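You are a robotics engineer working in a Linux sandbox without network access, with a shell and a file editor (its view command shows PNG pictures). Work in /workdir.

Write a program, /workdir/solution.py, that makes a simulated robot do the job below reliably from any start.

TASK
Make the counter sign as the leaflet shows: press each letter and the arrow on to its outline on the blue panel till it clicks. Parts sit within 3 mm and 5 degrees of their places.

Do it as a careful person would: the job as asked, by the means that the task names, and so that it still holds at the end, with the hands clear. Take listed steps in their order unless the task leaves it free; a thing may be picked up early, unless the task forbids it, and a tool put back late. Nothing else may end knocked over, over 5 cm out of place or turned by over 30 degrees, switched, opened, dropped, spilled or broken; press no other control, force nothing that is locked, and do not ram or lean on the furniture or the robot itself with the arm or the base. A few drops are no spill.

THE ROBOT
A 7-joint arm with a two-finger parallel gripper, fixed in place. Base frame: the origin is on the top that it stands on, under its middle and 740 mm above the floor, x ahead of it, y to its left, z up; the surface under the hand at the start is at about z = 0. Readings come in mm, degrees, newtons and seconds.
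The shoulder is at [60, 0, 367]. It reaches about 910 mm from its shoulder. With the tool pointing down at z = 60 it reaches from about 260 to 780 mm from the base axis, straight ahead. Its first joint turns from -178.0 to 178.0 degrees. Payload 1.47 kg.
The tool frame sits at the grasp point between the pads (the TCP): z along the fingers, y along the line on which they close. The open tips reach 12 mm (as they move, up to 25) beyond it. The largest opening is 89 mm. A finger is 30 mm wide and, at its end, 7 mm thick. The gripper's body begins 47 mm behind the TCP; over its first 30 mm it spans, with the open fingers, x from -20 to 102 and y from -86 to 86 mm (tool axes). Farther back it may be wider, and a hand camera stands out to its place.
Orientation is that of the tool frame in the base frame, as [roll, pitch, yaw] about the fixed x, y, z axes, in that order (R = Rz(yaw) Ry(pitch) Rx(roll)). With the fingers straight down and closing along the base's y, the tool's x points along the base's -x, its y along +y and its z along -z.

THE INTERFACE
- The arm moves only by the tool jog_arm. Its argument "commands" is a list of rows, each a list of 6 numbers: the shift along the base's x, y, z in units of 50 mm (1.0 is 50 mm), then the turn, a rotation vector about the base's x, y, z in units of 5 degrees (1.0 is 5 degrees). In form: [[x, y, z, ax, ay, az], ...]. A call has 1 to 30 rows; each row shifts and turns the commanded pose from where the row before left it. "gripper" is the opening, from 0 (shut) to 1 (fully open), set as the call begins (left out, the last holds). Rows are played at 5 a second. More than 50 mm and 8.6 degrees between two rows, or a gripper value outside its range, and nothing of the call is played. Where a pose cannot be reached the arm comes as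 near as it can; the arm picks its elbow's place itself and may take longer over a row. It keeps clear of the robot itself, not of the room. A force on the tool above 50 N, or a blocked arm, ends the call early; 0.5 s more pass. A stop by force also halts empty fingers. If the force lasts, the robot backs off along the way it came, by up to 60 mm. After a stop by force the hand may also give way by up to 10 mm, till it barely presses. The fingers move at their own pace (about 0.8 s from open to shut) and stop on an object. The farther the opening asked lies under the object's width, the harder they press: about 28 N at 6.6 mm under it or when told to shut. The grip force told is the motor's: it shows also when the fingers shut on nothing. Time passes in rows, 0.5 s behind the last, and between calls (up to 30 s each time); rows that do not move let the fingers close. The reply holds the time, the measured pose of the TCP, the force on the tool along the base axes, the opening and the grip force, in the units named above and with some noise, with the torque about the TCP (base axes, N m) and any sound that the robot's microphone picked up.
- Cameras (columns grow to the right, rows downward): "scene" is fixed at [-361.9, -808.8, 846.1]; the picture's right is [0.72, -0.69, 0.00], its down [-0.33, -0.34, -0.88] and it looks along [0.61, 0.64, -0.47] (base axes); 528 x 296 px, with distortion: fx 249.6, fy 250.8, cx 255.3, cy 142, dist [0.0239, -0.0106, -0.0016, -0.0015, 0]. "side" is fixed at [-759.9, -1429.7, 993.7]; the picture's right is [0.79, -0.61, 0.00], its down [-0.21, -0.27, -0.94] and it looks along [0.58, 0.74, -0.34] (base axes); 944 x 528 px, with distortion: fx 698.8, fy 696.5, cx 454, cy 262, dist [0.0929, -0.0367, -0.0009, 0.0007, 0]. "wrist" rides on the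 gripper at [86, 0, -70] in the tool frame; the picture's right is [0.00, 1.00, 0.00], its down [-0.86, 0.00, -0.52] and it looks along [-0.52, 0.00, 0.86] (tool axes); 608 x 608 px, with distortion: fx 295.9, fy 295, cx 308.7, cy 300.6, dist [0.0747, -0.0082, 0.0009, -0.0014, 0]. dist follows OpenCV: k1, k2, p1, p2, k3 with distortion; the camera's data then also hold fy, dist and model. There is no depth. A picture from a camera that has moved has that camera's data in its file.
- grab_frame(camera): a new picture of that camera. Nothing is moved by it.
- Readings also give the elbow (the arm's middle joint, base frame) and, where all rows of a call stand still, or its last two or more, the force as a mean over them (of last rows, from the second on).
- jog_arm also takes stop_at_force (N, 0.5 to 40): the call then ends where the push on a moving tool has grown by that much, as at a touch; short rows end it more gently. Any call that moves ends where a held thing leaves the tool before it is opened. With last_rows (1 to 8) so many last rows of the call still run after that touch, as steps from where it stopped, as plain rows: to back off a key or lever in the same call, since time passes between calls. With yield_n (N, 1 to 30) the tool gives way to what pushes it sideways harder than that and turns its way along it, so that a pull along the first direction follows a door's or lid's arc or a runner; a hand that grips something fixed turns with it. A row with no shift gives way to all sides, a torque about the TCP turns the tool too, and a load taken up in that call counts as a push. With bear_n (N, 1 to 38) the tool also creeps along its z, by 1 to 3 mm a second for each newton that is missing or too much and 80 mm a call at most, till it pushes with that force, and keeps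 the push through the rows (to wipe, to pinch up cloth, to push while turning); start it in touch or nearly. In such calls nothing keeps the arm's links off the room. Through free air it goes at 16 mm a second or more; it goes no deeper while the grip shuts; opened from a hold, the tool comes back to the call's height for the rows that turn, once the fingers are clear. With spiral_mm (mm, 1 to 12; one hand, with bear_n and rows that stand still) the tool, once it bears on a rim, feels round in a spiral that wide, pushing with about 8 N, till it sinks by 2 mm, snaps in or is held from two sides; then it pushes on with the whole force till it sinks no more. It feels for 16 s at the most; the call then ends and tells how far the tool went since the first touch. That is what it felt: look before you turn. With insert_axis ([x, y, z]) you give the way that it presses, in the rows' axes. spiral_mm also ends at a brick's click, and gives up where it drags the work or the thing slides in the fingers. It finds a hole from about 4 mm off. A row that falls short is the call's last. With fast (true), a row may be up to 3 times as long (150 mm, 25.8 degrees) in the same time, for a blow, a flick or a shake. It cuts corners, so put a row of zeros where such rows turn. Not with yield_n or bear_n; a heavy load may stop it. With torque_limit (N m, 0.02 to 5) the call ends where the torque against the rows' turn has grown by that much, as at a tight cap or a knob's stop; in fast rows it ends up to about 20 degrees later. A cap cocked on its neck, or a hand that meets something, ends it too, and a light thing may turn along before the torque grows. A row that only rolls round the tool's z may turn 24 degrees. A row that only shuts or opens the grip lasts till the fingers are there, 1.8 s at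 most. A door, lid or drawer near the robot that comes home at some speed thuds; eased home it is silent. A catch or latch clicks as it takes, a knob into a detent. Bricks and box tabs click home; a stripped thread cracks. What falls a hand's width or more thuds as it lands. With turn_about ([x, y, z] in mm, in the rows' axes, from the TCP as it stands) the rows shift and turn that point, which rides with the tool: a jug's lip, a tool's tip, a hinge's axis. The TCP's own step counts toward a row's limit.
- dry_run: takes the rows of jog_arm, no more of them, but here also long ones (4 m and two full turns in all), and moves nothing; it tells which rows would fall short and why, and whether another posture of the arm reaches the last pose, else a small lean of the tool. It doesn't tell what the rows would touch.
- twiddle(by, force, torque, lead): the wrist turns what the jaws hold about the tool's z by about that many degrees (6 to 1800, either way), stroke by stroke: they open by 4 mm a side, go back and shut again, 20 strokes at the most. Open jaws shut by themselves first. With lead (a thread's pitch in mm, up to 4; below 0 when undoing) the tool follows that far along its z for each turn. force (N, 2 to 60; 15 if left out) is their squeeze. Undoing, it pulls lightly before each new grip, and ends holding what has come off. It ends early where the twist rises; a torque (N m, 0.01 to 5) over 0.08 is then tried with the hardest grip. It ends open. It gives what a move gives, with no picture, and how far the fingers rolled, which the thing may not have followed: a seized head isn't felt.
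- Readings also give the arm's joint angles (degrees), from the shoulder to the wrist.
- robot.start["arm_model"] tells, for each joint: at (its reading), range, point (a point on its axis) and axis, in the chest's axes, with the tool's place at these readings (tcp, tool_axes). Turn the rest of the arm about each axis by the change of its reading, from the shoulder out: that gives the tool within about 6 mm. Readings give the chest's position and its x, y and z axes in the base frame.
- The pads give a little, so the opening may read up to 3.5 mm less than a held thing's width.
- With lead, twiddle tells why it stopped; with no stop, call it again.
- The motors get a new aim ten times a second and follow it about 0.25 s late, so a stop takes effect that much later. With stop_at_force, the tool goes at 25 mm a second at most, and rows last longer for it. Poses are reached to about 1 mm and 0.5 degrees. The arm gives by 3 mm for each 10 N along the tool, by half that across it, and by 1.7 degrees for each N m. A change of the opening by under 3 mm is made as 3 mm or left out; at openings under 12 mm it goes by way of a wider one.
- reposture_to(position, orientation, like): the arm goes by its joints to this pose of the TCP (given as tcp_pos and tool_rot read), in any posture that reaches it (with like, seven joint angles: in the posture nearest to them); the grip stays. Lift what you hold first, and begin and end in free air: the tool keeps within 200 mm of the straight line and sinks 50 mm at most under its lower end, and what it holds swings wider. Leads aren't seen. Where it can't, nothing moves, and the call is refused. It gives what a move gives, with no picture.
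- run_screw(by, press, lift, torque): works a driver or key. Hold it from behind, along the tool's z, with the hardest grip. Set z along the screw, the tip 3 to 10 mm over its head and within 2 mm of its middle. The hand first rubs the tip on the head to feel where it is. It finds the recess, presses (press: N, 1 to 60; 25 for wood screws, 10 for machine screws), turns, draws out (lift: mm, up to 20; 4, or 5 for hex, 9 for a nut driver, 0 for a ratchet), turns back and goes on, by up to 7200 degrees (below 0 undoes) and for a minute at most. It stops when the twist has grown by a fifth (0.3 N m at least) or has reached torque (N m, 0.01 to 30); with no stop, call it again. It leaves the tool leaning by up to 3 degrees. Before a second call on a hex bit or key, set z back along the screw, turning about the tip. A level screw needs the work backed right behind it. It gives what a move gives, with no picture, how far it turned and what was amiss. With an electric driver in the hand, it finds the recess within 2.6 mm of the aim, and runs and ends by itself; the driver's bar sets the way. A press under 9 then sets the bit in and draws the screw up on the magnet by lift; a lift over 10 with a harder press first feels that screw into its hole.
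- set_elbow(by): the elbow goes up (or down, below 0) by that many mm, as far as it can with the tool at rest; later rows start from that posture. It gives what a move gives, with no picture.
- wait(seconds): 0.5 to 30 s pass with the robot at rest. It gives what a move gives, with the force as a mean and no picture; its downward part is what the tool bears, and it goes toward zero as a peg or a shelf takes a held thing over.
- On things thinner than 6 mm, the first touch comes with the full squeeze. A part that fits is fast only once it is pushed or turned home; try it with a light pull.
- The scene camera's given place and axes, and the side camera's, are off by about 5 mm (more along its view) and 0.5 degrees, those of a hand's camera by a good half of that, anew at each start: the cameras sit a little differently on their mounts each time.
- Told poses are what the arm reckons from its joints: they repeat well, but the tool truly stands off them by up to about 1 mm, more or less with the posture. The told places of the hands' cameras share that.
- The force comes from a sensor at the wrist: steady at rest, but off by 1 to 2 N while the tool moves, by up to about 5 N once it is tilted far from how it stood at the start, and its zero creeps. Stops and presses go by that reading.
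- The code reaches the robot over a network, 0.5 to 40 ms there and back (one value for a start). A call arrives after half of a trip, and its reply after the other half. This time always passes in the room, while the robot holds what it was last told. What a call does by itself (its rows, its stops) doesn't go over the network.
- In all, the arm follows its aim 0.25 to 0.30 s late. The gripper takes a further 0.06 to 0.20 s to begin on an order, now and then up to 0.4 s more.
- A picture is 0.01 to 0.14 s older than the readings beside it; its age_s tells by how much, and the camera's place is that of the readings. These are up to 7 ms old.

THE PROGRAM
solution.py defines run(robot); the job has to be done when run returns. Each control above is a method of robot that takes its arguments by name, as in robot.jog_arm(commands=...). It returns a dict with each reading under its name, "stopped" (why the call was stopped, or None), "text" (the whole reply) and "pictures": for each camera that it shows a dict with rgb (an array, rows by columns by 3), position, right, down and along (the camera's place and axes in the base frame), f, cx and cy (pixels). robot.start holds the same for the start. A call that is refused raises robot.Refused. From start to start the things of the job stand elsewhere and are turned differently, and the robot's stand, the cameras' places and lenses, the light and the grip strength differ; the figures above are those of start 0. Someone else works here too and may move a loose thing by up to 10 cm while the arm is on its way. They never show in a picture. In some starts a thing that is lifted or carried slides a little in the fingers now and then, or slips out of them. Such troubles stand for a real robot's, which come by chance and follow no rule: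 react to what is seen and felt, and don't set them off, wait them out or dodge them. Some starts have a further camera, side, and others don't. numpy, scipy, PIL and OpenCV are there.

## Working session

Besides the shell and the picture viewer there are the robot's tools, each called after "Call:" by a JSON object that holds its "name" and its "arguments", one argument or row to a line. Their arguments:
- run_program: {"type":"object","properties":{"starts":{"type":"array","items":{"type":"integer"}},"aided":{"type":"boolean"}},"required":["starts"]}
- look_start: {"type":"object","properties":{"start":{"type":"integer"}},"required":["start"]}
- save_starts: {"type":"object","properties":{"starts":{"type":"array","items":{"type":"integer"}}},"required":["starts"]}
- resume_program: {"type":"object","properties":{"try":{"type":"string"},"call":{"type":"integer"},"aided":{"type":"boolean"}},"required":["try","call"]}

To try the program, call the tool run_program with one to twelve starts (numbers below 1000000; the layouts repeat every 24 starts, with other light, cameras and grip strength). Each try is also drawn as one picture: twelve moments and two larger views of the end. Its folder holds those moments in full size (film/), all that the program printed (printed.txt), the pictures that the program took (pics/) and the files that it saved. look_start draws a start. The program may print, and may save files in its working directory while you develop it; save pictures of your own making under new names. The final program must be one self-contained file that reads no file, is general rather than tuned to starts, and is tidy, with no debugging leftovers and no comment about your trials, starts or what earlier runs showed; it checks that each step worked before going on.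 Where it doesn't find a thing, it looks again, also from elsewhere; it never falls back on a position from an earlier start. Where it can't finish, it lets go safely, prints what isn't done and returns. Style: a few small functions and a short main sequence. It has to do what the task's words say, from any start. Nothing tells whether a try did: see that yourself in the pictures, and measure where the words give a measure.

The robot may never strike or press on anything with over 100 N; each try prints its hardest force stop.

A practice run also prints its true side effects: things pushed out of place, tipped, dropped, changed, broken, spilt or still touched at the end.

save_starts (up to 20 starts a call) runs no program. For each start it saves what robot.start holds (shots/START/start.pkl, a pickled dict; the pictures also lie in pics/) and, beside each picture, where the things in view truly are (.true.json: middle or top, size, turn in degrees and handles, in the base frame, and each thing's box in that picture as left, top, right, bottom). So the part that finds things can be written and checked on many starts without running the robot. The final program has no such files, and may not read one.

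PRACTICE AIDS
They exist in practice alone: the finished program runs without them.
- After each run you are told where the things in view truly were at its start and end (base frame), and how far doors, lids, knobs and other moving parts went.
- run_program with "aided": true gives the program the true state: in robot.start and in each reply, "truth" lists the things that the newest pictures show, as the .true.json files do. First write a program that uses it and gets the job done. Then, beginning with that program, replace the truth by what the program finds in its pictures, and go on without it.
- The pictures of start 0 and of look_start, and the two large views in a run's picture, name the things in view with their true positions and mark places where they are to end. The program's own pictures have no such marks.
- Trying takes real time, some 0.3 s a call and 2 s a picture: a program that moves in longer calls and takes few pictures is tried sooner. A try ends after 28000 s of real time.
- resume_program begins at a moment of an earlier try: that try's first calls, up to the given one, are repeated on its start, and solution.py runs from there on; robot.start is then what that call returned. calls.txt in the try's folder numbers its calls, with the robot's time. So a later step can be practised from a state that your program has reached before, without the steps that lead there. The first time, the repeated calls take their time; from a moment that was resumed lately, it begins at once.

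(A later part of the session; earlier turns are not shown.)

```bash
cd /workdir && cat parts/c_vision.py parts/d_find.py
```

```text
# ---------------------------------------------------------------- seeing


class View:
    """A picture with its camera; `mount` corrects the camera's told place."""

    def __init__(self, picture, mount=np.eye(4)):
        axes = np.array([picture["right"], picture["down"], picture["along"]]).T
        self.told = pose(Rotation.from_matrix(axes).as_matrix(), picture["position"])
        self.eye = self.told @ mount
        self.focal = np.array([picture["f"], picture.get("fy", picture["f"])])
        self.centre = np.array([picture["cx"], picture["cy"]])
        self.dist = picture.get("dist", np.zeros(5))
        self.rgb = cv2.GaussianBlur(np.float32(picture["rgb"]), (0, 0), 0.7)
        red, green, blue = cv2.split(self.rgb)
        low, high = self.rgb.min(2), self.rgb.max(2)
        self.white = low - 0.7 * (high - low)
        self.yellow = np.minimum(red, green) - 1.3 * blue
        self.ink = (2 * red + green) / 3
        self.blue = np.clip((blue - green) / (0.4 * green + 5), 0, 1)
        self.table = np.float32((green > 1.15 * red) & (green > blue) & (green > 35))
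        self.level = np.median(green[self.table > 0] if self.table.mean() > 0.03 else green[:len(green) // 2])
        self.hand = np.float32((high < 0.5 * self.level) & (high - low < 0.18 * self.level))
        self.hand[int(self.centre[1] + 0.78 * self.focal[1]):] = 1
        pale = cv2.morphologyEx(np.float32(low > 0.65 * high), cv2.MORPH_OPEN, np.ones((11, 11)))
        self.covered = np.maximum(self.hand, pale)

    def channel(self, name):
        return self.yellow if name == "arrow" else self.white

    def pixels(self, points):
        local = carry(inverse(self.eye), points)
        x, y = np.moveaxis(np.clip(local[..., :2] / np.maximum(local[..., 2:], 1e-3), -1.6, 1.6), -1, 0)
        k1, k2, p1, p2, k3 = self.dist
        r2 = x * x + y * y
        gain = 1 + r2 * (k1 + r2 * (k2 + r2 * k3))
        bent = np.stack([x * gain + 2 * p1 * x * y + p2 * (r2 + 2 * x * x),
                         y * gain + 2 * p2 * x * y + p1 * (r2 + 2 * y * y)], -1)
        return bent * self.focal + self.centre

    def read(self, image, pixels, outside=np.nan):
        pixels = np.float32(pixels)
        return cv2.remap(image, pixels[..., 0], pixels[..., 1], cv2.INTER_LINEAR, borderValue=(outside,) * 3)

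    def flatten(self, image, plane, half, cell):
        """The image as it lies on a plane's square of 2 * half; rows run along its y and columns along its x."""
        y, x = np.mgrid[-half:half + 0.1:cell, -half:half + 0.1:cell]
        return self.read(image, self.pixels(carry(plane, np.stack([x, y, 0 * x], -1))))

    def across(self, place, points, tangents, normals):
        """Pixels of a thing's edge points, and the outward direction across each edge."""
        pixels = self.pixels(carry(place, points))
        ways = unit(self.pixels(carry(place, points + 0.1 * tangents)) - pixels)[:, ::-1] * (1, -1)
        outward = self.pixels(carry(place, points + 0.1 * normals)) - pixels
        return pixels, ways * np.sign(np.sum(ways * outward, 1, keepdims=True))

    def profiles(self, image, pixels, ways, reach):
        """The image across each edge, two samples a pixel."""
        offsets = np.arange(-2 * reach, 2 * reach + 1) / 2
        return self.read(image, pixels[:, None] + offsets[:, None] * ways[:, None])


def peaks(responses, floor):
    """Offset in pixels of each row's best peak, near ones preferred, and how far to trust it."""
    responses = np.nan_to_num(responses)
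    left, middle, right = responses[:, :-2], responses[:, 1:-1], responses[:, 2:]
    offsets = (np.arange(middle.shape[1]) - middle.shape[1] // 2) / 2
    merit = np.sqrt(np.abs(middle)) * ((middle > left) & (middle >= right) & (middle > 0))
    best = (merit / (1 + (offsets / offsets[-1]) ** 2)).argmax(1)
    left, middle, right, merit = (array[np.arange(len(best)), best] for array in (left, middle, right, merit))
    fine = np.clip(0.25 * (left - right) / np.minimum(left - 2 * middle + right, -1e-6), -0.5, 0.5)
    return offsets[best] + fine, np.clip(merit ** 2 / floor - 0.5, 0, 1)


def part_edges(view, name, place, reach):
    """Where the picture shows a part's edges: points, pixels, directions, offsets, trust and outward sign."""
    points, tangents, normals, free = seen_edges(name, carry(inverse(place), view.eye[:3, 3]))
    pixels, ways = view.across(place, points, tangents, normals)
    colour = view.profiles(view.channel(name), pixels, ways, reach + 1)
    light = view.profiles(view.ink, pixels, ways, reach + 1)
    fall, crease = colour[:, :-2] - colour[:, 2:], light[:, :-2] - light[:, 2:]
    offsets, trust = peaks(np.where(free[:, None], fall, np.maximum(crease, -0.5 * crease)), np.where(free, 6, 4))
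    shown = view.read(view.hand, (pixels - 3 * ways)[None])[0] < 0.5
    return [array[shown] for array in (points, pixels, ways, offsets, trust, free * 1.0)]


def panel_lines(view, done, place, reach):
    """Like part_edges, for the panel's border, its open outlines and the parts of the first `done` steps."""
    points, normals = map(np.vstack, zip(*map(printed_lines, [None, *range(done, len(STEPS))])))
    pixels, ways = view.across(place, points, np.cross([0, 0, 1], normals), normals)
    ink = view.profiles(view.ink, pixels, ways, reach + 4)
    left, middle, right = ink[:, :-14], ink[:, 7:-7], ink[:, 14:]
    ridge = np.where(middle > np.maximum(left, right) - 3, middle - (left + right) / 2, 0)
    offsets, trust = peaks(ridge, 10)
    shown = view.profiles(view.covered, pixels, ways, 4).max(1) < 0.5
    found = [[array[shown] for array in (points, pixels, ways, offsets, trust, 0 * trust)]]
    for step in range(done):
        points, *rest = part_edges(view, STEPS[step][0], place @ seat(step), reach)
        found.append([array[::3] for array in (carry(seat(step), points), *rest)])
    return [np.concatenate(arrays) for arrays in zip(*found)]


def align(view, measure, place, slack, reaches):
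    """Draw a pose on to measured edges, within `slack` (mm, degrees) of where it begins; also gives the match."""
    first, swell = place, 0.0
    stiffness = np.diag(1 / np.r_[slack, 0.3] ** 2)
    nudges = [twist(0.01 * row) for row in np.eye(6)]
    for reach in reaches:
        points, pixels, ways, offsets, trust, outward = measure(place, reach)
        if trust.sum() < 20:
            return place, 0.0
        slopes = [np.sum((view.pixels(carry(place @ nudge, points)) - pixels) * ways, 1) / 0.01 for nudge in nudges]
        slopes, moved = np.column_stack([*slopes, outward]), np.r_[untwist(inverse(first) @ place), swell]
        offsets, step = offsets - swell * outward, np.zeros(7)
        for spread in (0.6 * reach, 0.3 * reach, 0.2 * reach):
            weights = trust / (1 + ((offsets - slopes @ step) / spread) ** 2) ** 2 / reach ** 2
            step = np.linalg.solve((slopes.T * weights) @ slopes + stiffness,
                                   (slopes.T * weights) @ offsets - stiffness @ moved)
        place, swell = place @ twist(step[:6]), swell + step[6]
    hits = trust * np.exp(-((offsets - slopes @ step) / 0.8) ** 2)
    return place, hits.sum() / max(len(hits), 130)


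def fit_part(view, name, guess, tilt_slack):
    scale = view.focal[0] / np.linalg.norm(guess[:3, 3] - view.eye[:3, 3])
    wide = max(3, round(3 * scale))
    slack, reaches = (8, 8, 5, tilt_slack, tilt_slack, 15), [wide, wide, max(3, wide // 2), 3, 2, 2, 2]
    return align(view, lambda place, reach: part_edges(view, name, place, reach), guess, slack, reaches)


def fit_panel(view, done, guess, slack=(10, 10, 3, 0.4, 0.4, 5)):
    return align(view, lambda place, reach: panel_lines(view, done, place, reach), guess, slack, [9, 9, 6, 4, 3, 2, 2])


def sketch(name, rotation):
    """A part as seen along z from above, at 1 mm a pixel: its face 1, its sides a half."""
    canvas = np.zeros((160, 160), np.uint8)
    faces = []
    for loop in SHAPES[name]:
        top, foot = (np.int32((np.c_[loop, np.full(len(loop), z)] @ rotation[:2].T) * 32 + 1272) for z in (HALF, -HALF))
        for side in np.stack([top, np.roll(top, 1, 0), np.roll(foot, 1, 0), foot], 1):
            cv2.fillConvexPoly(canvas, side, 128, shift=4)
        faces.append(top)
    cv2.fillPoly(canvas, faces, 255, shift=4)
    return cv2.resize(canvas, (80, 80), interpolation=cv2.INTER_AREA).astype(np.float32) / 255


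def match_part(view, name, point, rotations, radius=18, keep=3):
    """The best poses of a part within `radius` of a point, out of these rotations: (pose, match), best first."""
    back = unit(view.eye[:3, 3] - point)
    across = unit(np.cross(view.eye[:3, 1], -back))
    screen = pose(np.column_stack([across, np.cross(back, across), back]), point)
    patch = cv2.GaussianBlur(view.flatten(view.channel(name), screen, radius + 39.5, 1), (0, 0), 1.0)
    slope = np.nan_to_num(np.gradient(patch))
    slope /= np.hypot(*slope) + 4
    rims = -np.float32(np.gradient(slope[0], axis=0) + np.gradient(slope[1], axis=1))
    found = []
    for rotation in rotations:
        drawn = sketch(name, screen[:3, :3].T @ rotation)
        _, best, _, (x, y) = cv2.minMaxLoc(cv2.matchTemplate(rims, drawn, cv2.TM_CCORR))
        found.append((best / np.hypot(*np.gradient(drawn)).sum(), rotation, x - radius, y - radius))
    found.sort(key=lambda entry: -entry[0])
    fits = []
    for _, rotation, x, y in found[:keep]:
        ray = carry(screen, [x, y, 0]) - view.eye[:3, 3]
        guess = pose(rotation, view.eye[:3, 3] + ray * (point[2] - view.eye[2, 3]) / ray[2])
        fits.append(fit_part(view, name, guess, 12 if tilt(guess) > 5 else 1))
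    return sorted(fits, key=lambda fit: -fit[1])


LYING = [spin(z=yaw)[:3, :3] for yaw in range(0, 360, 8)]
LEANING = [(spin(z=way) @ spin(19) @ spin(z=yaw))[:3, :3] for way in range(0, 360, 60) for yaw in range(0, 360, 10)]


# ---------------------------------------------------------------- finding

CHART, CHART_HALF, CELL = shift(300), 800, 4.0      # a map of all that the arm can reach
CHART_POINTS = carry(CHART, np.mgrid[0:1, -800:801:CELL, -800:801:CELL][::-1, 0].transpose(1, 2, 0))
LEAFLET_FACE = carry(shift(y=-97) @ spin(63), grid(np.linspace(-195, 195, 27), np.linspace(15, 280, 18), [0]))
SURE, LIKELY = 0.72, 0.58                           # shares of a thing's edges that the picture bears out


@dataclass(eq=False)
class Part:
    name: str
    place: np.ndarray
    match: float
    near: bool = False      # seen from close by


def chart(view, image, z):
    return view.flatten(np.where(view.hand > 0, np.nan, image), CHART @ shift(z=z), CHART_HALF, CELL)


def box_means(image, yaw, *boxes):
    """At each cell of a chart, the weighted sum of its means over turned boxes (left, right, front, back, weight)."""
    x, y, _ = carry(spin(z=-yaw), np.mgrid[0:1, -260:261:CELL, -260:261:CELL][::-1, 0].T).T
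    kernel = np.zeros(x.shape, np.float32)
    for left, right, front, back, weight in boxes:
        inside = (x > left) & (x < right) & (y > front) & (y < back)
        kernel[inside] += weight / inside.sum()
    return cv2.filter2D(np.float32(image), -1, kernel, borderType=cv2.BORDER_CONSTANT)


def best_place(scores, yaw, z):
    _, best, _, (column, row) = cv2.minMaxLoc(scores)
    return shift(*CHART_POINTS[row, column, :2], z) @ spin(z=yaw), best


def search_panel(view, done):
    """The panel's face anywhere in a picture, and its match."""
    blue, (x, y) = np.nan_to_num(chart(view, view.blue, PANEL_TOP), nan=0.3), PANEL_HALF
    boxes = (-x, x, -y, y, 1), (-x - 16, x + 16, -y - 16, y + 16, -1)
    found = [best_place(box_means(blue, yaw, *boxes), yaw, PANEL_TOP) for yaw in range(0, 180, 4)]
    found.sort(key=lambda entry: -entry[1])
    fits = [fit_panel(view, done, place @ spin(z=half)) for place, _ in found[:3] for half in (0, 180)]
    return max(fits, key=lambda fit: fit[1])


def printed_face(views, leaflet):
    """How much the pictures show a printed page where this leaflet's face would be, up to 1."""
    facing = [view for view in views if carry(inverse(leaflet), view.eye[:3, 3]) @ (0, -0.89, 0.45) > 150]
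    pixels = [view.pixels(carry(leaflet, LEAFLET_FACE))[None] for view in facing]
    seen = np.vstack([np.zeros((1, 3))] + [view.read(cv2.merge([view.blue, view.table, view.hand]), at)[0]
                                           for view, at in zip(facing, pixels)])
    blue, table, _ = seen[seen[:, 2] == 0].mean(0)
    return min(blue / 0.12, 1) - 3 * table


def bare_table(views):
    return np.nan_to_num([chart(view, view.table, 0) for view in views]).max(0)


def search_leaflet(views, panel):
    """The leaflet near the panel, and its score: its footprint is paper from all sides, with bare table before it."""
    bare = bare_table(views)
    paper = np.array([chart(view, np.clip(2.5 * view.white / view.level - 1.7, 0, 1), 0) for view in views])
    paper = (1 - bare) * np.nansum(paper, 0) / np.maximum(np.isfinite(paper).sum(0), 1)
    to_panel, found = panel[:3, 3] - CHART_POINTS, []
    for yaw in range(0, 360, 3):
        scores = box_means(paper, yaw, (-210, 210, -97, 97, 1.5)) + box_means(
            bare, yaw, (-210, 210, -117, -97, 0.6), (-230, -210, -97, -57, 0.2), (210, 230, -97, -57, 0.2),
            (-210, 210, -97, -57, -1), (-210, 210, -97, 97, -1))
        near = (to_panel @ spin(z=yaw)[:3, 1] < -140) & (np.linalg.norm(to_panel, axis=2) < 500)
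        place, score = best_place(scores * near, yaw, 0)
        found.append((place, score + printed_face(views, place)))
    return max(found, key=lambda entry: entry[1])


def in_sight(view, points, leaflet):
    """Which points the picture shows, hidden neither by the hand nor by the leaflet."""
    paths = np.linspace(points, view.eye[:3, 3], 40).reshape(-1, 3)
    clear = leaflet_distance(paths, leaflet).reshape(40, -1).min(0) > 8
    return clear & (view.read(view.hand, view.pixels(points)[None])[0] < 0.5)


def kin(name):
    """The parts that have this one's colour."""
    return ["arrow"] if name == "arrow" else list("PAYHER")


def spots(view, leaflet):
    """Small white or yellow things on the table: where each is, and the parts that it could be."""
    on_table = ndimage.gaussian_filter(np.nan_to_num(chart(view, view.table, 0)), 70 / CELL) > 0.08
    found = []
    for image, share, names in ((view.white, 1.05, kin("P")), (view.yellow, 0.45, kin("arrow"))):
        mask = np.nan_to_num(chart(view, np.float32(image > share * view.level), BOARD_TOP + HALF + 4))
        heaps = ndimage.gaussian_filter(mask, 13 / CELL) - ndimage.gaussian_filter(mask, 30 / CELL)
        tops = (heaps > 0.13) & (heaps == ndimage.maximum_filter(heaps, 13)) & on_table
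        points = CHART_POINTS[tops] + (0, 0, BOARD_TOP + HALF)
        found += [(point, names) for point in points if in_sight(view, point[None], leaflet)[0]]
    return found


def merit(part):
    """A shape that explains more edges wins, as an R over the P in it; a tilt has to earn its keep."""
    return (part.match - 0.45 - 0.04 * (tilt(part.place) > 5)) * len(prism_edges(part.name)[0]) ** 0.8


def name_part(view, point, names, known=()):
    """The part that fits best at a point: turned as one of the known ones was, else lying or leaning any way."""
    fits = []
    as_before = [place[:3, :3] for part in known for place in (part.place, levelled(part.place, 0))]
    for rotations in filter(None, (as_before, LYING, LEANING)):
        fits += [Part(name, *fit) for name in names for fit in match_part(view, name, point, rotations)]
        best = max(fits, key=merit)
        if best.match > SURE:
            names = [best.name]
        if best.match > 0.85:
            break
    return best


def solve_mount(sights):
    """The camera's offset on its mount that makes these (view, panel) pairs agree; the panel; the worst miss."""
    first = levelled(sights[0][1], PANEL_TOP)

    def panel(unknown):
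        return first @ shift(*unknown[6:8]) @ spin(z=unknown[8])

    def misses(unknown):
        seen = [view.told @ twist(unknown[:6]) @ inverse(view.eye) @ place for view, place in sights]
        return np.hstack([unknown[:6] / (4, 4, 4, 0.3, 0.3, 0.3),
                          *(untwist(inverse(panel(unknown)) @ place) / (0.4, 0.4, 0.4, 0.1, 0.1, 0.1) for place in seen)])

    result = least_squares(misses, np.zeros(9))
    return twist(result.x[:6]), panel(result.x), np.abs(result.fun).max()
```

```bash
cd /workdir && cat parts/e_arm.py parts/f_plan.py
```

```text
# ---------------------------------------------------------------- the arm

SHOULDER = np.array([60.0, 0.0, 367.0])
UPPER_ARM, FOREARM, WRIST_OFFSET, HAND_LENGTH = 297.7, 351.2, 76.0, 247.0
FLIP = spin(180)            # turns an upright frame into one with the fingers down
OPEN = 88.9
CAMERA = np.array([86.0, 0.0, -70.0])
LOOSE_TOP = 40.0            # nothing that lies about is higher


class Trouble(Exception):
    """A step did not work out; the message says which."""


def tip_length(width):
    """How far the fingertips reach beyond the TCP at an opening."""
    return np.interp(width, [0, 13, 27, 40, 51, 59, 71, 89], [24.8, 25.2, 25, 24, 22.7, 21.1, 18.4, 12.3])


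def finger_points(width):
    tips = grid(np.linspace(-15, 15, 9), [0, 3.3, 6.5], [0, -6, -13, -20])
    backs = grid(np.linspace(-15, 15, 5), [0, 12.5], [-20, -32, -45])
    finger = np.vstack([tips, backs, grid([-18, 0, 18], [20], [-45])]) + (0, width / 2, tip_length(width))
    return np.vstack([finger, finger * (1, -1, 1)])


BODY = np.vstack([grid([-22, 0, 22], np.linspace(-86, 86, 7), [-47, -77]),
                  grid([-40, 0, 40], np.linspace(-60, 60, 5), [-85, -120, -160]),
                  grid([50, 75, 102], [-45, 0, 45], [-47, -75, -105])])


def hand_points(width):
    return np.vstack([finger_points(width)[::2], BODY])


def azimuth(point):
    return np.degrees(np.arctan2(point[1], point[0] - SHOULDER[0]))


def tool_pose(point, roll=0.0, lean=0.0):
    """Fingers down at a point, leaning outward by `lean`; at roll 0 the camera is on the far side."""
    return shift(*point) @ spin(z=azimuth(point)) @ spin(y=-lean) @ spin(z=roll) @ FLIP


def attitude(tool):
    """A tool's lean (a rotation vector) and roll, seen from the shoulder."""
    upright = spin(z=-azimuth(tool[:3, 3])) @ tool @ FLIP
    roll = heading(upright)
    return untwist(upright @ spin(z=-roll))[3:], roll


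def limbs(tool):
    """Wrist and elbow for a tool pose with the elbow up, and the wrist's distance from the shoulder."""
    flange = carry(tool, [0, 0, -HAND_LENGTH])
    outward = unit((flange - SHOULDER) * (1, 1, 0))
    wrist = flange - WRIST_OFFSET * unit(outward - tool[:3, 2] * (outward @ tool[:3, 2]))
    span = np.linalg.norm(wrist - SHOULDER)
    line, foot = (wrist - SHOULDER) / span, (span ** 2 + UPPER_ARM ** 2 - FOREARM ** 2) / (2 * span)
    rise = np.sqrt(max(UPPER_ARM ** 2 - foot ** 2, 0)) * unit(np.array([0, 0, 1]) - line * line[2])
    return wrist, SHOULDER + foot * line + rise, span


def plain_posture(tool):
    """Rough joint angles for a tool pose with the elbow straight above."""
    wrist, elbow, _ = limbs(tool)
    outward = spin(z=azimuth(tool[:3, 3]))[:3, 0]
    upper, fore, hand = (np.degrees(np.arctan2(link @ outward, link[2]))
                         for link in (elbow - SHOULDER, wrist - elbow, tool[:3, 2]))
    upper, fore = upper - 10.2, fore % 360 + 12.8
    return np.array([azimuth(tool[:3, 3]), upper, 0, fore - upper, 0, hand % 360 - fore, -attitude(tool)[1]])


def strain(tool):
    """How awkward a pose is for the arm; infinite where it is out of reach."""
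    span, (lean, roll) = limbs(tool)[2], attitude(tool)
    if not 135 < span < 646 or abs(roll) > 168:
        return np.inf
    return (np.linalg.norm(lean) / 20) ** 2 + (roll / 130) ** 4 + (max(span - 600, 190 - span, 0) / 40) ** 2


def box_distance(points, low, high):
    beyond = np.maximum(np.subtract(low, points), np.subtract(points, high))
    return np.linalg.norm(np.maximum(beyond, 0), axis=1) + np.minimum(beyond.max(1), 0)


def leaflet_distance(points, leaflet):
    """The leaflet is a wedge whose printed face looks along its -y."""
    x, y, z = carry(inverse(leaflet), points).T
    return np.maximum.reduce([np.abs(x) - 210, z - 265, y - 97, -97 - y, 0.451 * z - 0.893 * (y + 97)])


def stand_distance(points):
    column = np.hypot(*(points - SHOULDER)[:, :2].T) - 66
    return np.minimum(box_distance(points, (-135, -125, 68), (135, 225, 100)), column)


def clearance(tool, hand, leaflet):
    """Spare room, beyond the safety margins, between the arm and the leaflet or the robot's stand."""
    hand = carry(tool, hand)
    room = stand_distance(hand).min() - 5
    if leaflet is not None:
        wrist, elbow, _ = limbs(tool)
        flange = carry(tool, [0, 0, -HAND_LENGTH])
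        arm = np.vstack([np.linspace(carry(tool, [0, 0, -130]), flange, 4), np.linspace(flange, wrist, 3),
                         np.linspace(wrist, elbow, 6)])
        room = min(room, leaflet_distance(hand, leaflet).min() - 20, leaflet_distance(arm, leaflet).min() - 70)
    return room


def lowest(tool, hand):
    return carry(tool, hand)[:, 2].min()


def sweep(first, last, curved=False):
    """Poses from one to another, a row apart, rolling the way that the wrist can; straight or round the shoulder."""
    ends = []
    for tool in (first, last):
        x, y, z = tool[:3, 3]
        place = (azimuth((x, y)), np.hypot(x - SHOULDER[0], y)) if curved else (x, y)
        ends.append(np.hstack([place, z, *attitude(tool)]))
    for count in (1, 2, 3, 4, 6, 8, 10, 13, 16, 20, 25, 30, 40, 60):
        poses = []
        for a, b, z, *lean, roll in np.linspace(*ends, count + 1):
            point = carry(spin(z=a), [b, 0, z]) + (SHOULDER[0], 0, 0) if curved else (a, b, z)
            poses.append(shift(*point) @ spin(z=azimuth(point)) @ spin(*lean) @ spin(z=roll) @ FLIP)
        if np.all(np.max([gap(*pair) for pair in zip(poses, poses[1:])], 0) < (45, 8)):
            break
    return poses[1:]


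def route(first, last, hand, leaflet):
    """The lowest way between two poses that is clear of everything, or None."""
    least = min(0, clearance(first, hand, leaflet) - 2, clearance(last, hand, leaflet) - 2)
    floor = min(LOOSE_TOP + 5, lowest(first, hand) - 1, lowest(last, hand) - 1)
    for height, curved in product((0, 110, 170, 240, 320), (False, True)):
        raised = [shift(z=max(0, height - tool[2, 3])) @ tool for tool in (first, last)]
        across = sweep(*raised, curved)
        if height and limbs(raised[1])[2] > 640:
            across = [tool for tool in across if limbs(tool)[2] <= 640] or [raised[0]]
        up = sweep(first, raised[0]) if height > first[2, 3] else []
        poses = up + across + (sweep(across[-1], last) if height > last[2, 3] else [])
        if all(limbs(tool)[2] < 648 and clearance(tool, hand, leaflet) >= least and lowest(tool, hand) >= floor
               for tool in poses):
            return poses
    return None


class Arm:
    """The robot, moved by poses."""

    def __init__(self, robot):
        self.robot, self.mount, self.clicks = robot, np.eye(4), 0
        self.hold = None        # the tool's pose in the frame of the part that it holds
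        self.note(robot.start)

    def note(self, reply):
        self.tool = pose(Rotation.from_euler("xyz", reply["tool_rot"], degrees=True).as_matrix(), reply["tcp_pos"])
        self.width, self.force = reply["gripper_width"], np.array(reply["force"])
        self.elbow = np.array(reply["elbow"])
        self.clicks += len(re.findall(r"heard:.*(?:snap|click)", reply["text"]))
        if self.hold is not None and (self.width < 8 or "left the tool" in (reply["stopped"] or "")):
            self.hold = None
            raise Trouble("the part slipped out of the fingers")
        return reply

    def shape(self):
        """Points on the hand and on what it holds, in the tool's frame."""
        load = [] if self.hold is None else carry(inverse(self.hold), grid([-24, 24], [-26, 26], [-HALF, HALF]))
        return np.vstack([hand_points(self.width), *load])

    def rows(self, poses):
        return [[*((last - first)[:3, 3] / 50), *(untwist(last @ inverse(first))[3:] / 5)]
                for first, last in zip([self.tool, *poses], poses)]

    def play(self, poses, **options):
        """Move through poses; True if the move was stopped."""
        return bool(self.note(self.robot.jog_arm(commands=self.rows(poses), **options))["stopped"])

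    def line(self, goal, step=20.0, **options):
        """Move straight to a near pose; True if the move was stopped."""
        six = untwist(inverse(self.tool) @ goal)
        count = min(int(max(np.linalg.norm(six[:3]) / step, np.linalg.norm(six[3:]) / 6)) + 1, 30)
        return self.play([self.tool @ twist(six * (k + 1) / count) for k in range(count)], **options)

    def reaches(self, goal):
        return "fall short" not in self.robot.dry_run(commands=self.rows([goal]))["text"]

    def travel(self, goal, leaflet):
        """Go to a pose clear of everything, keeping the elbow above the arm."""
        poses = route(self.tool, goal, self.shape(), leaflet)
        if poses is None:
            raise Trouble("there is no clear way")
        for piece in np.array_split(poses, len(poses) // 9 + 1):
            if self.play(list(piece)):
                raise Trouble("the arm was stopped on its way")
            if np.linalg.norm(self.elbow - limbs(self.tool)[1]) > 70:
                self.note(self.robot.set_elbow(by=250))
            if np.any(np.greater(gap(self.tool, piece[-1]), (4, 2))):
                self.line(piece[-1])
            if np.any(np.greater(gap(self.tool, piece[-1]), (20, 8))):
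                raise Trouble("a pose is out of reach")

    def reposture(self, tool):
        """Go to a pose in free air by the joints, ending with the elbow straight above."""
        angles = Rotation.from_matrix(tool[:3, :3]).as_euler("xyz", degrees=True)
        self.note(self.robot.reposture_to(position=tool[:3, 3].tolist(), orientation=angles.tolist(),
                                          like=plain_posture(tool).tolist()))

    def grip(self, width):
        self.hold = None
        self.note(self.robot.jog_arm(commands=[[0] * 6], gripper=float(np.clip(width / OPEN, 0, 1))))

    def look(self):
        return View(self.robot.grab_frame(camera="wrist")["pictures"]["wrist"], self.mount)


# ---------------------------------------------------------------- planning

TIP_RISE = 3.0              # of the fingertips above a part's back
GAPE = 14.0                 # how much wider than a part the fingers open to take it
HOVER = 55.0


@dataclass(eq=False)
class Pinch:
    tool: np.ndarray        # in the part's frame
    width: float
    cost: float
    turn: float             # of the closing line against the part


def pinch_at(rim, angle, lean, offset):
    """The pinch of a rim whose closing line is turned by `angle`, or None where the pads would find no hold."""
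    low_corner = (-15 * np.sign(lean), 0, 0)
    tips = shift(offset, 0, TIP_RISE - HALF) @ spin(y=-lean) @ FLIP @ shift(*np.negative(low_corner))
    covered = []
    for z, margin in ((HALF, -2), (HALF - 7, 1.5)):
        x, _, beyond = carry(inverse(tips), rim + (0, 0, z)).T
        covered.append((np.abs(x) < 15 - margin) & (beyond < -margin))
    if not covered[1].any():
        return None
    low, high = rim[covered[0], 1].min(), rim[covered[0], 1].max()
    near, far = (rim[covered[1] & (np.abs(rim[:, 1] - side) < 0.5), 0] for side in (low, high))
    if not (near.size and far.size and 11 < high - low < 66):
        return None
    lever = min(near.max() - far.min(), far.max() - near.min())
    middle = (max(near.min(), far.min()) + min(near.max(), far.max())) / 2
    cost = 2.5 * np.exp(-lever / 4) + (middle / 25) ** 2 + ((tips[0, 3] - middle) / 25) ** 2 + (min(lean, 0) / 18) ** 2
    tool = spin(z=angle) @ shift(y=(low + high) / 2) @ tips @ shift(z=-tip_length(high - low))
    return Pinch(tool, high - low, cost, angle) if lever > -3 else None


@lru_cache(None)
def pinches(name):
    """The best hold on a part's rim for each closing line and each lean about that line."""
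    rim, found = along_loops(SHAPES[name][:1], 0.5, 0)[0], []
    for angle, lean in product(range(0, 360, 6), (-24, -12, 0, 12, 22, 32, 42)):
        turned = carry(spin(z=-angle), rim)
        holds = list(filter(None, (pinch_at(turned, angle, lean, offset) for offset in range(-26, 27, 2))))
        found += sorted(holds, key=lambda hold: hold.cost)[:1]
    return found


def finger_room(tool, width, others):
    """The least distance from the fingers, at this opening, to any of the other parts."""
    fingers, room = carry(tool, finger_points(width)), 30.0
    for other in others:
        local = carry(inverse(other.place), fingers)
        room = min(room, np.maximum(-depth_in(other.name, local), local[:, 2] - HALF).min())
    return room


def seated_parts(panel, step):
    """What stands on the panel beside a step's place: the parts before it, and studs where the later ones go."""
    return [Part(STEPS[other][0], panel @ seat(other) @ shift(z=0 if other < step else STUD - 2 * HALF - 2), 1)
            for other in range(len(STEPS)) if other != step]


def effort(tool, width, others, leaflet):
    """The cost of coming down to a pose with the fingers among other parts; infinite where it can't be done."""
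    above, hand = shift(z=HOVER) @ tool, hand_points(width)
    cost = max(strain(tool), strain(above))
    if cost == np.inf or lowest(tool, BODY) < LOOSE_TOP or lowest(tool, hand) < 2:
        return np.inf
    room, spare = finger_room(tool, width, others), min(clearance(at, hand, leaflet) for at in (tool, above))
    if room < 1 or spare < -12:
        return np.inf
    return cost + (max(5 - room, 0) / 2) ** 2 + (max(10 - spare, 0) / 10) ** 2


def raised(pinch, place):
    """A pinch moved up the part's side as far as keeps the fingertips off the table."""
    short = 3 - min(lowest(place @ pinch.tool, finger_points(pinch.width + gape)) for gape in (0, GAPE))
    lift = np.clip(short, 0, 4.5)
    return Pinch(shift(z=lift) @ pinch.tool, pinch.width, pinch.cost + 0.3 * lift, pinch.turn)


def viewpoints(point, distance, rolls, leaflet):
    """Tool poses from which the camera sees a point above the fingertips, each with its cost."""
    spot = CAMERA + distance * carry(spin(y=-20), [0, 0, 1])
    for roll, lean in product(rolls, (-15, 0, 12, 25, 38)):
        tool = tool_pose(point, roll, lean) @ shift(*-spot)
        sight = np.linspace(point, carry(tool, CAMERA), 15)
        if strain(tool) < np.inf and leaflet_distance(sight, leaflet).min() > 25 and lowest(tool, hand_points(0)) > 60:
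            spare = clearance(tool, hand_points(OPEN), leaflet)
            if spare > 0:
                yield tool, strain(tool) + max(30 - spare, 0) / 30


def turning(first, last):
    """The cost of rolling the hand from one pose to another."""
    return abs(attitude(first)[1] - attitude(last)[1]) / 300


def cheapest(options, missing):
    """The option of least cost out of (option, cost) pairs."""
    option, cost = min(options, key=lambda pair: pair[1], default=(None, np.inf))
    if cost == np.inf:
        raise Trouble(missing)
    return option
```

```bash
cd /workdir && cat parts/g_job.py; cat dev/build.sh dev/hook.py dev/tail.py
```

```text
# ---------------------------------------------------------------- the bench and what lies on it

SURVEYS = [(24, (72, 24, -24, -72)), (10, (-96, -48, 0, 48, 96))]       # lean, and azimuths
ALL_ROLLS = range(-150, 151, 25)
RIM = np.array([(0, 0, 0), (30, 0, 0), (-30, 0, 0), (0, 30, 0), (0, -30, 0)])


class Bench:
    """What is known of the things on the table, kept up to date by looking."""

    def __init__(self, arm):
        self.arm, self.panel, self.leaflet, self.bare = arm, None, None, None
        self.loose, self.done = [], 0
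        self.last_pick = SHOULDER

    def survey(self):
        """Look round from high above for the panel and the leaflet; calibrate the camera; note the loose parts."""
        arm, views, fits = self.arm, [], []
        arm.line(shift(z=380 - arm.tool[2, 3]) @ arm.tool, 40)
        for lean, azimuths in SURVEYS:
            for way in sorted(azimuths, reverse=azimuth(arm.tool[:3, 3]) > 0):
                arm.reposture(tool_pose(carry(shift(SHOULDER[0]) @ spin(z=way), [460, 0, 380]), 0, lean))
                views.append(arm.look())
                fits.append(search_panel(views[-1], self.done))
            self.panel, match = max(fits, key=lambda fit: fit[1])
            self.leaflet, score = search_leaflet(views, self.panel)
            if match > LIKELY and score > 2.1:
                break
        else:
            raise Trouble("the panel or the leaflet is not to be seen")
        self.calibrate()
        for view in views:
            view.eye = view.told @ arm.mount
            self.scan(view, 650)
        self.bare, self.leaflet = bare_table(views), search_leaflet(views, self.panel)[0]

    def calibrate(self):
        """Find how the camera sits on its mount from views of the panel at three rolls."""
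        sights = []
        for rolls in 3 * [range(-130, -69, 15), range(-30, 31, 15), range(70, 131, 15)]:
            view = self.see_panel(rolls)
            sights = [*sights[-2:], (view, fit_panel(view, self.done, self.panel, (10, 10, 10, 2, 2, 5))[0])]
            if len(sights) == 3:
                mount, panel, miss = solve_mount(sights)
                log('mount', untwist(mount), miss)
                if miss < 4:
                    self.arm.mount, self.panel = mount, panel
                    return
        raise Trouble("the views of the panel do not agree")

    def view(self, point, distance=240, rolls=ALL_ROLLS):
        """A picture of a point from the handiest side, or None if there is no such side."""
        for far in (distance, distance + 80, distance + 160):
            options = [(tool, cost + turning(self.arm.tool, tool))
                       for tool, cost in viewpoints(point, far, rolls, self.leaflet)]
            if options:
                if self.arm.hold is None and self.arm.width < OPEN - 5:
                    self.arm.grip(OPEN)
                self.arm.travel(cheapest(options, "no view"), self.leaflet)
                return self.arm.look()
        return None

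    def track_panel(self, view):
        """Update the panel's place from a picture; False if the picture does not show it there."""
        place, match = fit_panel(view, self.done, self.panel)
        log('panel', untwist(place), match)
        if match > LIKELY:
            self.panel = levelled(place, place[2, 3])
        return match > LIKELY

    def see_panel(self, rolls=ALL_ROLLS):
        """A picture of the whole panel, wherever it has been moved."""
        for distance, sides in ((260, rolls), (360, rolls), (360, range(-150, -20, 25)), (360, range(25, 151, 25))):
            view = self.view(self.panel[:3, 3], distance, sides)
            if view is not None:
                self.panel = max((self.panel, LIKELY), search_panel(view, self.done), key=lambda fit: fit[1])[0]
                if self.track_panel(view):
                    return view
        raise Trouble("the panel is not to be seen")

    def scan(self, view, reach=330):
        """Renew the loose parts within reach of the camera that a picture shows."""
        def distance(point):
            return np.linalg.norm(point - view.eye[:3, 3])

        def plain(point):
            return distance(point) < reach and in_sight(view, point + RIM, self.leaflet).all()

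        def taken(point):
            parts = [part.place for part in self.loose] + [self.panel @ seat(step) for step in range(self.done)]
            return any(np.linalg.norm((place[:3, 3] - point)[:2]) < 33 for place in parts)

        shown = [part for part in self.loose if plain(part.place[:3, 3])]
        self.loose = [part for part in self.loose if part not in shown]
        looks = [(part.place[:3, 3], kin(part.name), [part]) for part in shown]
        for point, names, known in looks + [(*spot, []) for spot in spots(view, self.leaflet)]:
            if distance(point) < reach and not taken(point):
                part = name_part(view, point, names, known)
                part.near = distance(point) < 330 and plain(part.place[:3, 3]) and part.match > LIKELY
                log('  scan', part.name, untwist(part.place), round(tilt(part.place)), round(part.match, 2), part.near, len(known))
                if part.match > 0.45 and not taken(part.place[:3, 3]):
                    self.loose.append(part)

    def candidates(self, name):
        """The loose parts of this shape, those near the last one picked first."""
        return sorted((part for part in self.loose if part.name == name),
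                      key=lambda part: np.linalg.norm(part.place[:3, 3] - self.last_pick) + 1000 * (part.match < LIKELY))

    def places_to_look(self, name):
        yield from (part.place[:3, 3] for part in self.candidates(name))
        yield self.arm.tool[:3, 3]
        yield from (part.place[:3, 3] for part in list(self.loose) if not part.near)
        yield self.panel[:3, 3]
        for radius, way in product((250, 420), range(0, 360, 45)):
            yield carry(self.panel @ spin(z=way), [radius, 0, 0])

    def find(self, name):
        """A loose part of this shape, seen from close by."""
        for rolls in (ALL_ROLLS, [-110, -90, -70, 70, 90, 110]):
            for x, y, _ in self.places_to_look(name):
                found = self.candidates(name)
                if found and found[0].near:
                    return found[0]
                view = self.view(np.array([x, y, BOARD_TOP + HALF]), rolls=rolls)
                if view is not None:
                    self.scan(view)
                    found = [part for part in self.candidates(name) if part.near]
                    if found:
                        return found[0]
        raise Trouble("it is not to be found")

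    def around(self, part=None):
        """What the fingers have to keep clear of, but for one part."""
        return [other for other in self.loose if other is not part] + seated_parts(self.panel, self.done)

    def free_places(self):
        """Level poses on the bare table where a part can be laid down and comfortably picked up again."""
        points = CHART_POINTS[::8, ::8][ndimage.distance_transform_edt(self.bare > 0.5)[::8, ::8] * CELL > 65]
        radii = np.linalg.norm((points - SHOULDER)[:, :2], axis=1)
        beside = box_distance(carry(inverse(self.panel), points), (*-PANEL_HALF, -50), (*PANEL_HALF, 50))
        points = points[(radii > 300) & (radii < 640) & (beside > 65) & (leaflet_distance(points, self.leaflet) > 130)]
        points = [point for point in points if all(np.linalg.norm(part.place[:3, 3] - point) > 90 for part in self.loose)]
        points.sort(key=lambda point: np.linalg.norm(point - self.arm.tool[:3, 3]))
        return [shift(*point[:2], HALF) @ spin(z=yaw) for point in points[:40] for yaw in range(0, 360, 30)]


# ---------------------------------------------------------------- the work

SET_GAPE = 7.0              # how much the fingers open to let go
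LOW_HOVER = STUD + 4
PRESS_LIMIT = 45.0


def seat_effort(bench, hold, width):
    return effort(bench.panel @ seat(bench.done) @ hold, width + SET_GAPE, bench.around(), bench.leaflet)


def choose_pinch(bench, part, failed):
    """The best pinch for taking a part; one that can also seat it spares laying it down on the way."""
    def cost(pinch):
        taking = effort(part.place @ pinch.tool, pinch.width + GAPE, bench.around(part), bench.leaflet)
        if taking == np.inf:
            return taking
        hold = shift(*pinch.tool[:3, 3]) @ pose(pinch.tool[:3, :3])
        tried = sum(abs(wrap(pinch.turn - turn)) < 20 for turn in failed)
        seating = effort(bench.panel @ seat(bench.done) @ hold, pinch.width + SET_GAPE,
                         seated_parts(bench.panel, bench.done), bench.leaflet)
        return (taking + pinch.cost + 3 * tried + min(seating + 0.5 * pinch.cost, 6)
                + turning(bench.arm.tool, part.place @ pinch.tool))

    options = [raised(pinch, part.place) for pinch in pinches(part.name)]
    return cheapest(((pinch, cost(pinch)) for pinch in options), "there is no way to take hold of it")


def approach(bench, name, failed):
    """Hover over a part until a picture confirms where it lies; gives the part and the pinch."""
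    arm, part = bench.arm, bench.find(name)
    for _ in range(6):
        pinch = choose_pinch(bench, part, failed)
        log('pinch', pinch.turn, tilt(pinch.tool @ FLIP), pinch.width, pinch.cost, attitude(part.place @ pinch.tool))
        failed.append(pinch.turn)
        arm.travel(shift(z=HOVER) @ part.place @ pinch.tool, bench.leaflet)
        arm.grip(max(pinch.width + GAPE, 62))
        view = arm.look()
        seen = name_part(view, part.place[:3, 3], kin(name), [part])
        moved = gap(seen.place, part.place)
        log('hover', seen.name, untwist(seen.place), round(tilt(seen.place)), seen.match, moved)
        failed.pop()
        if seen.name != name or seen.match < LIKELY or moved[0] > 10:
            part.near, part.match = False, 0.5
            part = bench.find(name)
            continue
        part.place = seen.place
        pinch = raised(pinch, part.place)
        if moved[1] < 8 and effort(part.place @ pinch.tool, pinch.width + GAPE, bench.around(part), bench.leaflet) < 30:
            return part, pinch
    raise Trouble("it does not stay where it is seen")


def pick(bench, name, failed):
    arm = bench.arm
    part, pinch = approach(bench, name, failed)
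    failed.append(pinch.turn)
    grasp = part.place @ pinch.tool
    if not arm.reaches(grasp):
        raise Trouble("it is out of reach")
    part.near = False
    arm.line(shift(z=30) @ grasp, gripper=(pinch.width + GAPE) / OPEN)
    arm.grip(pinch.width + GAPE)
    arm.line(grasp, 4, stop_at_force=5)
    log('grasp off', untwist(inverse(grasp) @ arm.tool))
    if gap(arm.tool, grasp)[0] > 3:
        raise Trouble("the fingers met something beside it")
    arm.grip(0)
    log('width', arm.width, pinch.width)
    if abs(arm.width - pinch.width) > 7 or arm.width < 8:
        arm.grip(arm.width + GAPE)
        raise Trouble("the fingers did not close on it")
    arm.hold, bench.last_pick = pinch.tool, part.place[:3, 3]
    bench.loose.remove(part)
    arm.line(shift(z=HOVER) @ arm.tool, 14)


def measure_hold(bench, view, name):
    """See how the part sits in the fingers now."""
    expected = Part(name, bench.arm.tool @ inverse(bench.arm.hold), 1)
    place, match = fit_part(view, name, expected.place, 6)
    if match < SURE:
        part = name_part(view, expected.place[:3, 3], [name], [expected])
        place, match = max((place, match + 0.05), (part.place, part.match), key=lambda fit: fit[1])
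    log('held', untwist(inverse(expected.place) @ place), match)
    if match < 0.5:
        raise Trouble("it is not seen in the fingers")
    bench.arm.hold = inverse(place) @ bench.arm.tool


def line_up(bench, name):
    """Bring the held part just over its studs, by pictures that show both."""
    arm, height = bench.arm, 40
    for _ in range(8):
        if seat_effort(bench, arm.hold, arm.width) == np.inf:
            raise Trouble("it cannot be seated as it is held")
        goal = bench.panel @ seat(bench.done) @ arm.hold
        arm.travel(shift(z=height) @ goal, bench.leaflet)
        view = arm.look()
        measure_hold(bench, view, name)
        if not bench.track_panel(view):
            arm.line(shift(z=40 - height) @ arm.tool)
            bench.see_panel()
        distance, angle = gap(goal, bench.panel @ seat(bench.done) @ arm.hold)
        log('lineup', height, distance, angle)
        if height == LOW_HOVER and distance < 2 and angle < 2:
            return
        height = LOW_HOVER if distance < 7 and angle < 7 else 40
    raise Trouble("it could not be lined up with its outline")


def set_on_studs(bench, name):
    arm = bench.arm
    line_up(bench, name)
    goal = bench.panel @ seat(bench.done) @ arm.hold
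    arm.line(shift(z=LOW_HOVER - 1) @ goal)
    arm.line(shift(z=-1.5) @ goal, 1.5, stop_at_force=8)
    log('set', untwist(inverse(bench.panel @ seat(bench.done)) @ arm.tool @ inverse(arm.hold)))
    if (arm.tool - goal)[2, 3] > STUD - 2.3:
        arm.play(3 * [arm.tool], bear_n=9, spiral_mm=3, insert_axis=[0, 0, -1])
        log('spiral', untwist(inverse(bench.panel @ seat(bench.done)) @ arm.tool @ inverse(arm.hold)))
    if (arm.tool - goal)[2, 3] > STUD - 2.3:
        raise Trouble("it did not go on to its studs")
    arm.grip(arm.width + SET_GAPE)
    arm.line(shift(z=HOVER) @ arm.tool)


def offset_from_seat(bench, view, step):
    """How a step's part stands off its seat in a picture (x, y, z and turns), or None if it is not there."""
    place, match = fit_part(view, STEPS[step][0], bench.panel @ seat(step), 3)
    offset = untwist(inverse(bench.panel @ seat(step)) @ place)
    log('offset', step, offset, match)
    return offset if match > 0.45 and np.hypot(*offset[:2]) < 3 and offset[2] < 5 and abs(offset[5]) < 5 else None


def press(bench, name, clicks):
    """Press the part with the shut fingertips, harder and harder, till it clicks."""
    arm = bench.arm
    arm.grip(OPEN)
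    view = arm.look()
    if not bench.track_panel(view):
        view = bench.see_panel()
    if offset_from_seat(bench, view, bench.done) is None:
        raise Trouble("it does not sit on its studs")
    if arm.clicks > clicks:
        return
    point = carry(bench.panel @ seat(bench.done), [*PRESS_POINTS[name], HALF])
    tools = [tool_pose(point, roll, lean) @ shift(z=-tip_length(0)) for roll in range(-160, 161, 10) for lean in (-12, 0, 12)]
    touch = cheapest(((tool, effort(tool, 0, [], bench.leaflet) + tilt(tool @ FLIP) / 4 + turning(arm.tool, tool))
                      for tool in tools), "there is no way to press it")
    arm.grip(0)
    arm.travel(shift(z=25) @ touch, bench.leaflet)
    arm.line(shift(z=-1) @ touch, 3, stop_at_force=5)
    log('touch', untwist(inverse(touch) @ arm.tool))
    for _ in range(12):
        if arm.clicks > clicks or arm.force[2] > PRESS_LIMIT:
            break
        depth = min(2.4, 0.3 * (PRESS_LIMIT + 2 - arm.force[2]))
        arm.play([shift(z=-depth * share) @ arm.tool for share in (0.5, 1)])
    log('pressed', untwist(inverse(touch) @ arm.tool), arm.force, arm.clicks - clicks)
    arm.line(shift(z=HOVER) @ arm.tool)
    if arm.clicks == clicks:
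        raise Trouble("it did not click")


def lay_down(bench, name):
    """Lay the held part on a free patch of the table."""
    arm = bench.arm
    place = cheapest(((place, effort(place @ arm.hold, arm.width + SET_GAPE, bench.around(), bench.leaflet)
                       + gap(arm.tool, place @ arm.hold)[0] / 300 + turning(arm.tool, place @ arm.hold))
                      for place in bench.free_places()), "there is no room to lay it down")
    arm.travel(shift(z=HOVER) @ place @ arm.hold, bench.leaflet)
    arm.line(shift(z=-4) @ place @ arm.hold, 4, stop_at_force=4)
    arm.grip(arm.width + SET_GAPE)
    bench.loose.append(Part(name, place, 1))
    bench.last_pick = place[:3, 3]


def clear_hand(bench, name):
    """After trouble: lift the hand clear, lay down what it holds, and end empty above the table."""
    arm = bench.arm
    for _ in range(3):
        try:
            arm.line(shift(z=max(0, LOOSE_TOP + 15 - lowest(arm.tool, arm.shape()))) @ arm.tool)
            if arm.hold is None:
                return
            lay_down(bench, name)
        except Trouble as trouble:
            print(f"{name}: {trouble}")


def fit_step(bench, name):
    """Get the next part home, trying again after any trouble."""
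    failed = []
    for _ in range(7):
        try:
            pick(bench, name, failed)
            clicks = bench.arm.clicks
            set_on_studs(bench, name)
            press(bench, name, clicks)
            return
        except Trouble as trouble:
            print(f"{name}: {trouble}")
            clear_hand(bench, name)
    raise Trouble(f"{name} could not be fitted")


def run(robot):
    bench = Bench(Arm(robot))
    try:
        bench.survey()
        for name, _, _ in STEPS:
            fit_step(bench, name)
            bench.done += 1
        view = bench.see_panel()
        missing = [STEPS[step][0] for step in range(len(STEPS)) if offset_from_seat(bench, view, step) is None]
        print(f"Not in place: {', '.join(missing)}" if missing else "The sign is made: all eight parts have clicked home.")
    except (Trouble, robot.Refused) as trouble:
        print(f"Stopped: {trouble}. Not done: {', '.join(name for name, _, _ in STEPS[bench.done:]) or 'the last look'}")
cd /workdir; cat parts/*.py dev/hook.py dev/tail.py > solution.py; python3 -m pyflakes solution.py 2>/dev/null; python3 -c "import ast;ast.parse(open('solution.py').read())"


import pickle, time, os, builtins
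np.set_printoptions(suppress=True,precision=2,linewidth=220)
_log=open('log.txt','w')
def log(*a):
    builtins.print(*a,file=_log); _log.flush()
class Spy:
    """development only: logs calls and keeps pictures with the truth"""
    def __init__(s,robot): s._r=robot; s.start=robot.start; s.Refused=robot.Refused; s.last=robot.start; s.n=0; s.f=open('shots.pkl','wb'); s.t0=time.time(); s.truth={}; s.keep(robot.start)
    def keep(s,r):
        if r.get('truth'): s.now=r['truth']
    def __getattr__(s,name):
        fn=getattr(s._r,name)
        def call(**k):
            s.n+=1
            try: r=fn(**k)
            except s.Refused as e:
                log(f'  [{s.n}] {name} REFUSED {e}'); raise
            s.keep(r)
            if name=='grab_frame':
                pickle.dump(dict(n=s.n,pic=r['pictures'][k['camera']],truth=r.get('truth'),reply={a:b for a,b in s.last.items() if a not in('pictures','truth')}),s.f); s.f.flush()
                log(f'  [{s.n}] grab')
            elif name=='dry_run': log(f'  [{s.n}] dry {r["text"][:200]}')
            else:
                s.last=r; o={a:(len(b) if a=='commands' else np.round(b,2).tolist()) for a,b in k.items() if a not in('like','orientation','position')}
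                extra=[l for l in r['text'].split('\n') if not l.startswith(('t:','tcp_pos','tool_rot','force:','moment','gripper_','joint','elbow','chest'))]
                log(f"  [{s.n}] {name[:4]} {o} t={r['t']} p={r['tcp_pos']} r={r['tool_rot']} F={r['force']} M={r['moment']} w={r['gripper_width']}/{r['gripper_force']} q={[round(x) for x in r['joint angles']]} {' | '.join(extra)}")
            return r
        return call

_run=run
def print(*a):
    log('PRINT',*a); builtins.print(*a)
def run(robot):
    robot=Spy(robot); t0=time.process_time()
    try: _run(robot)
    except Exception:
        import traceback; log(traceback.format_exc()); raise
    log('real',time.time()-robot.t0,'cpu',time.process_time()-t0)
```

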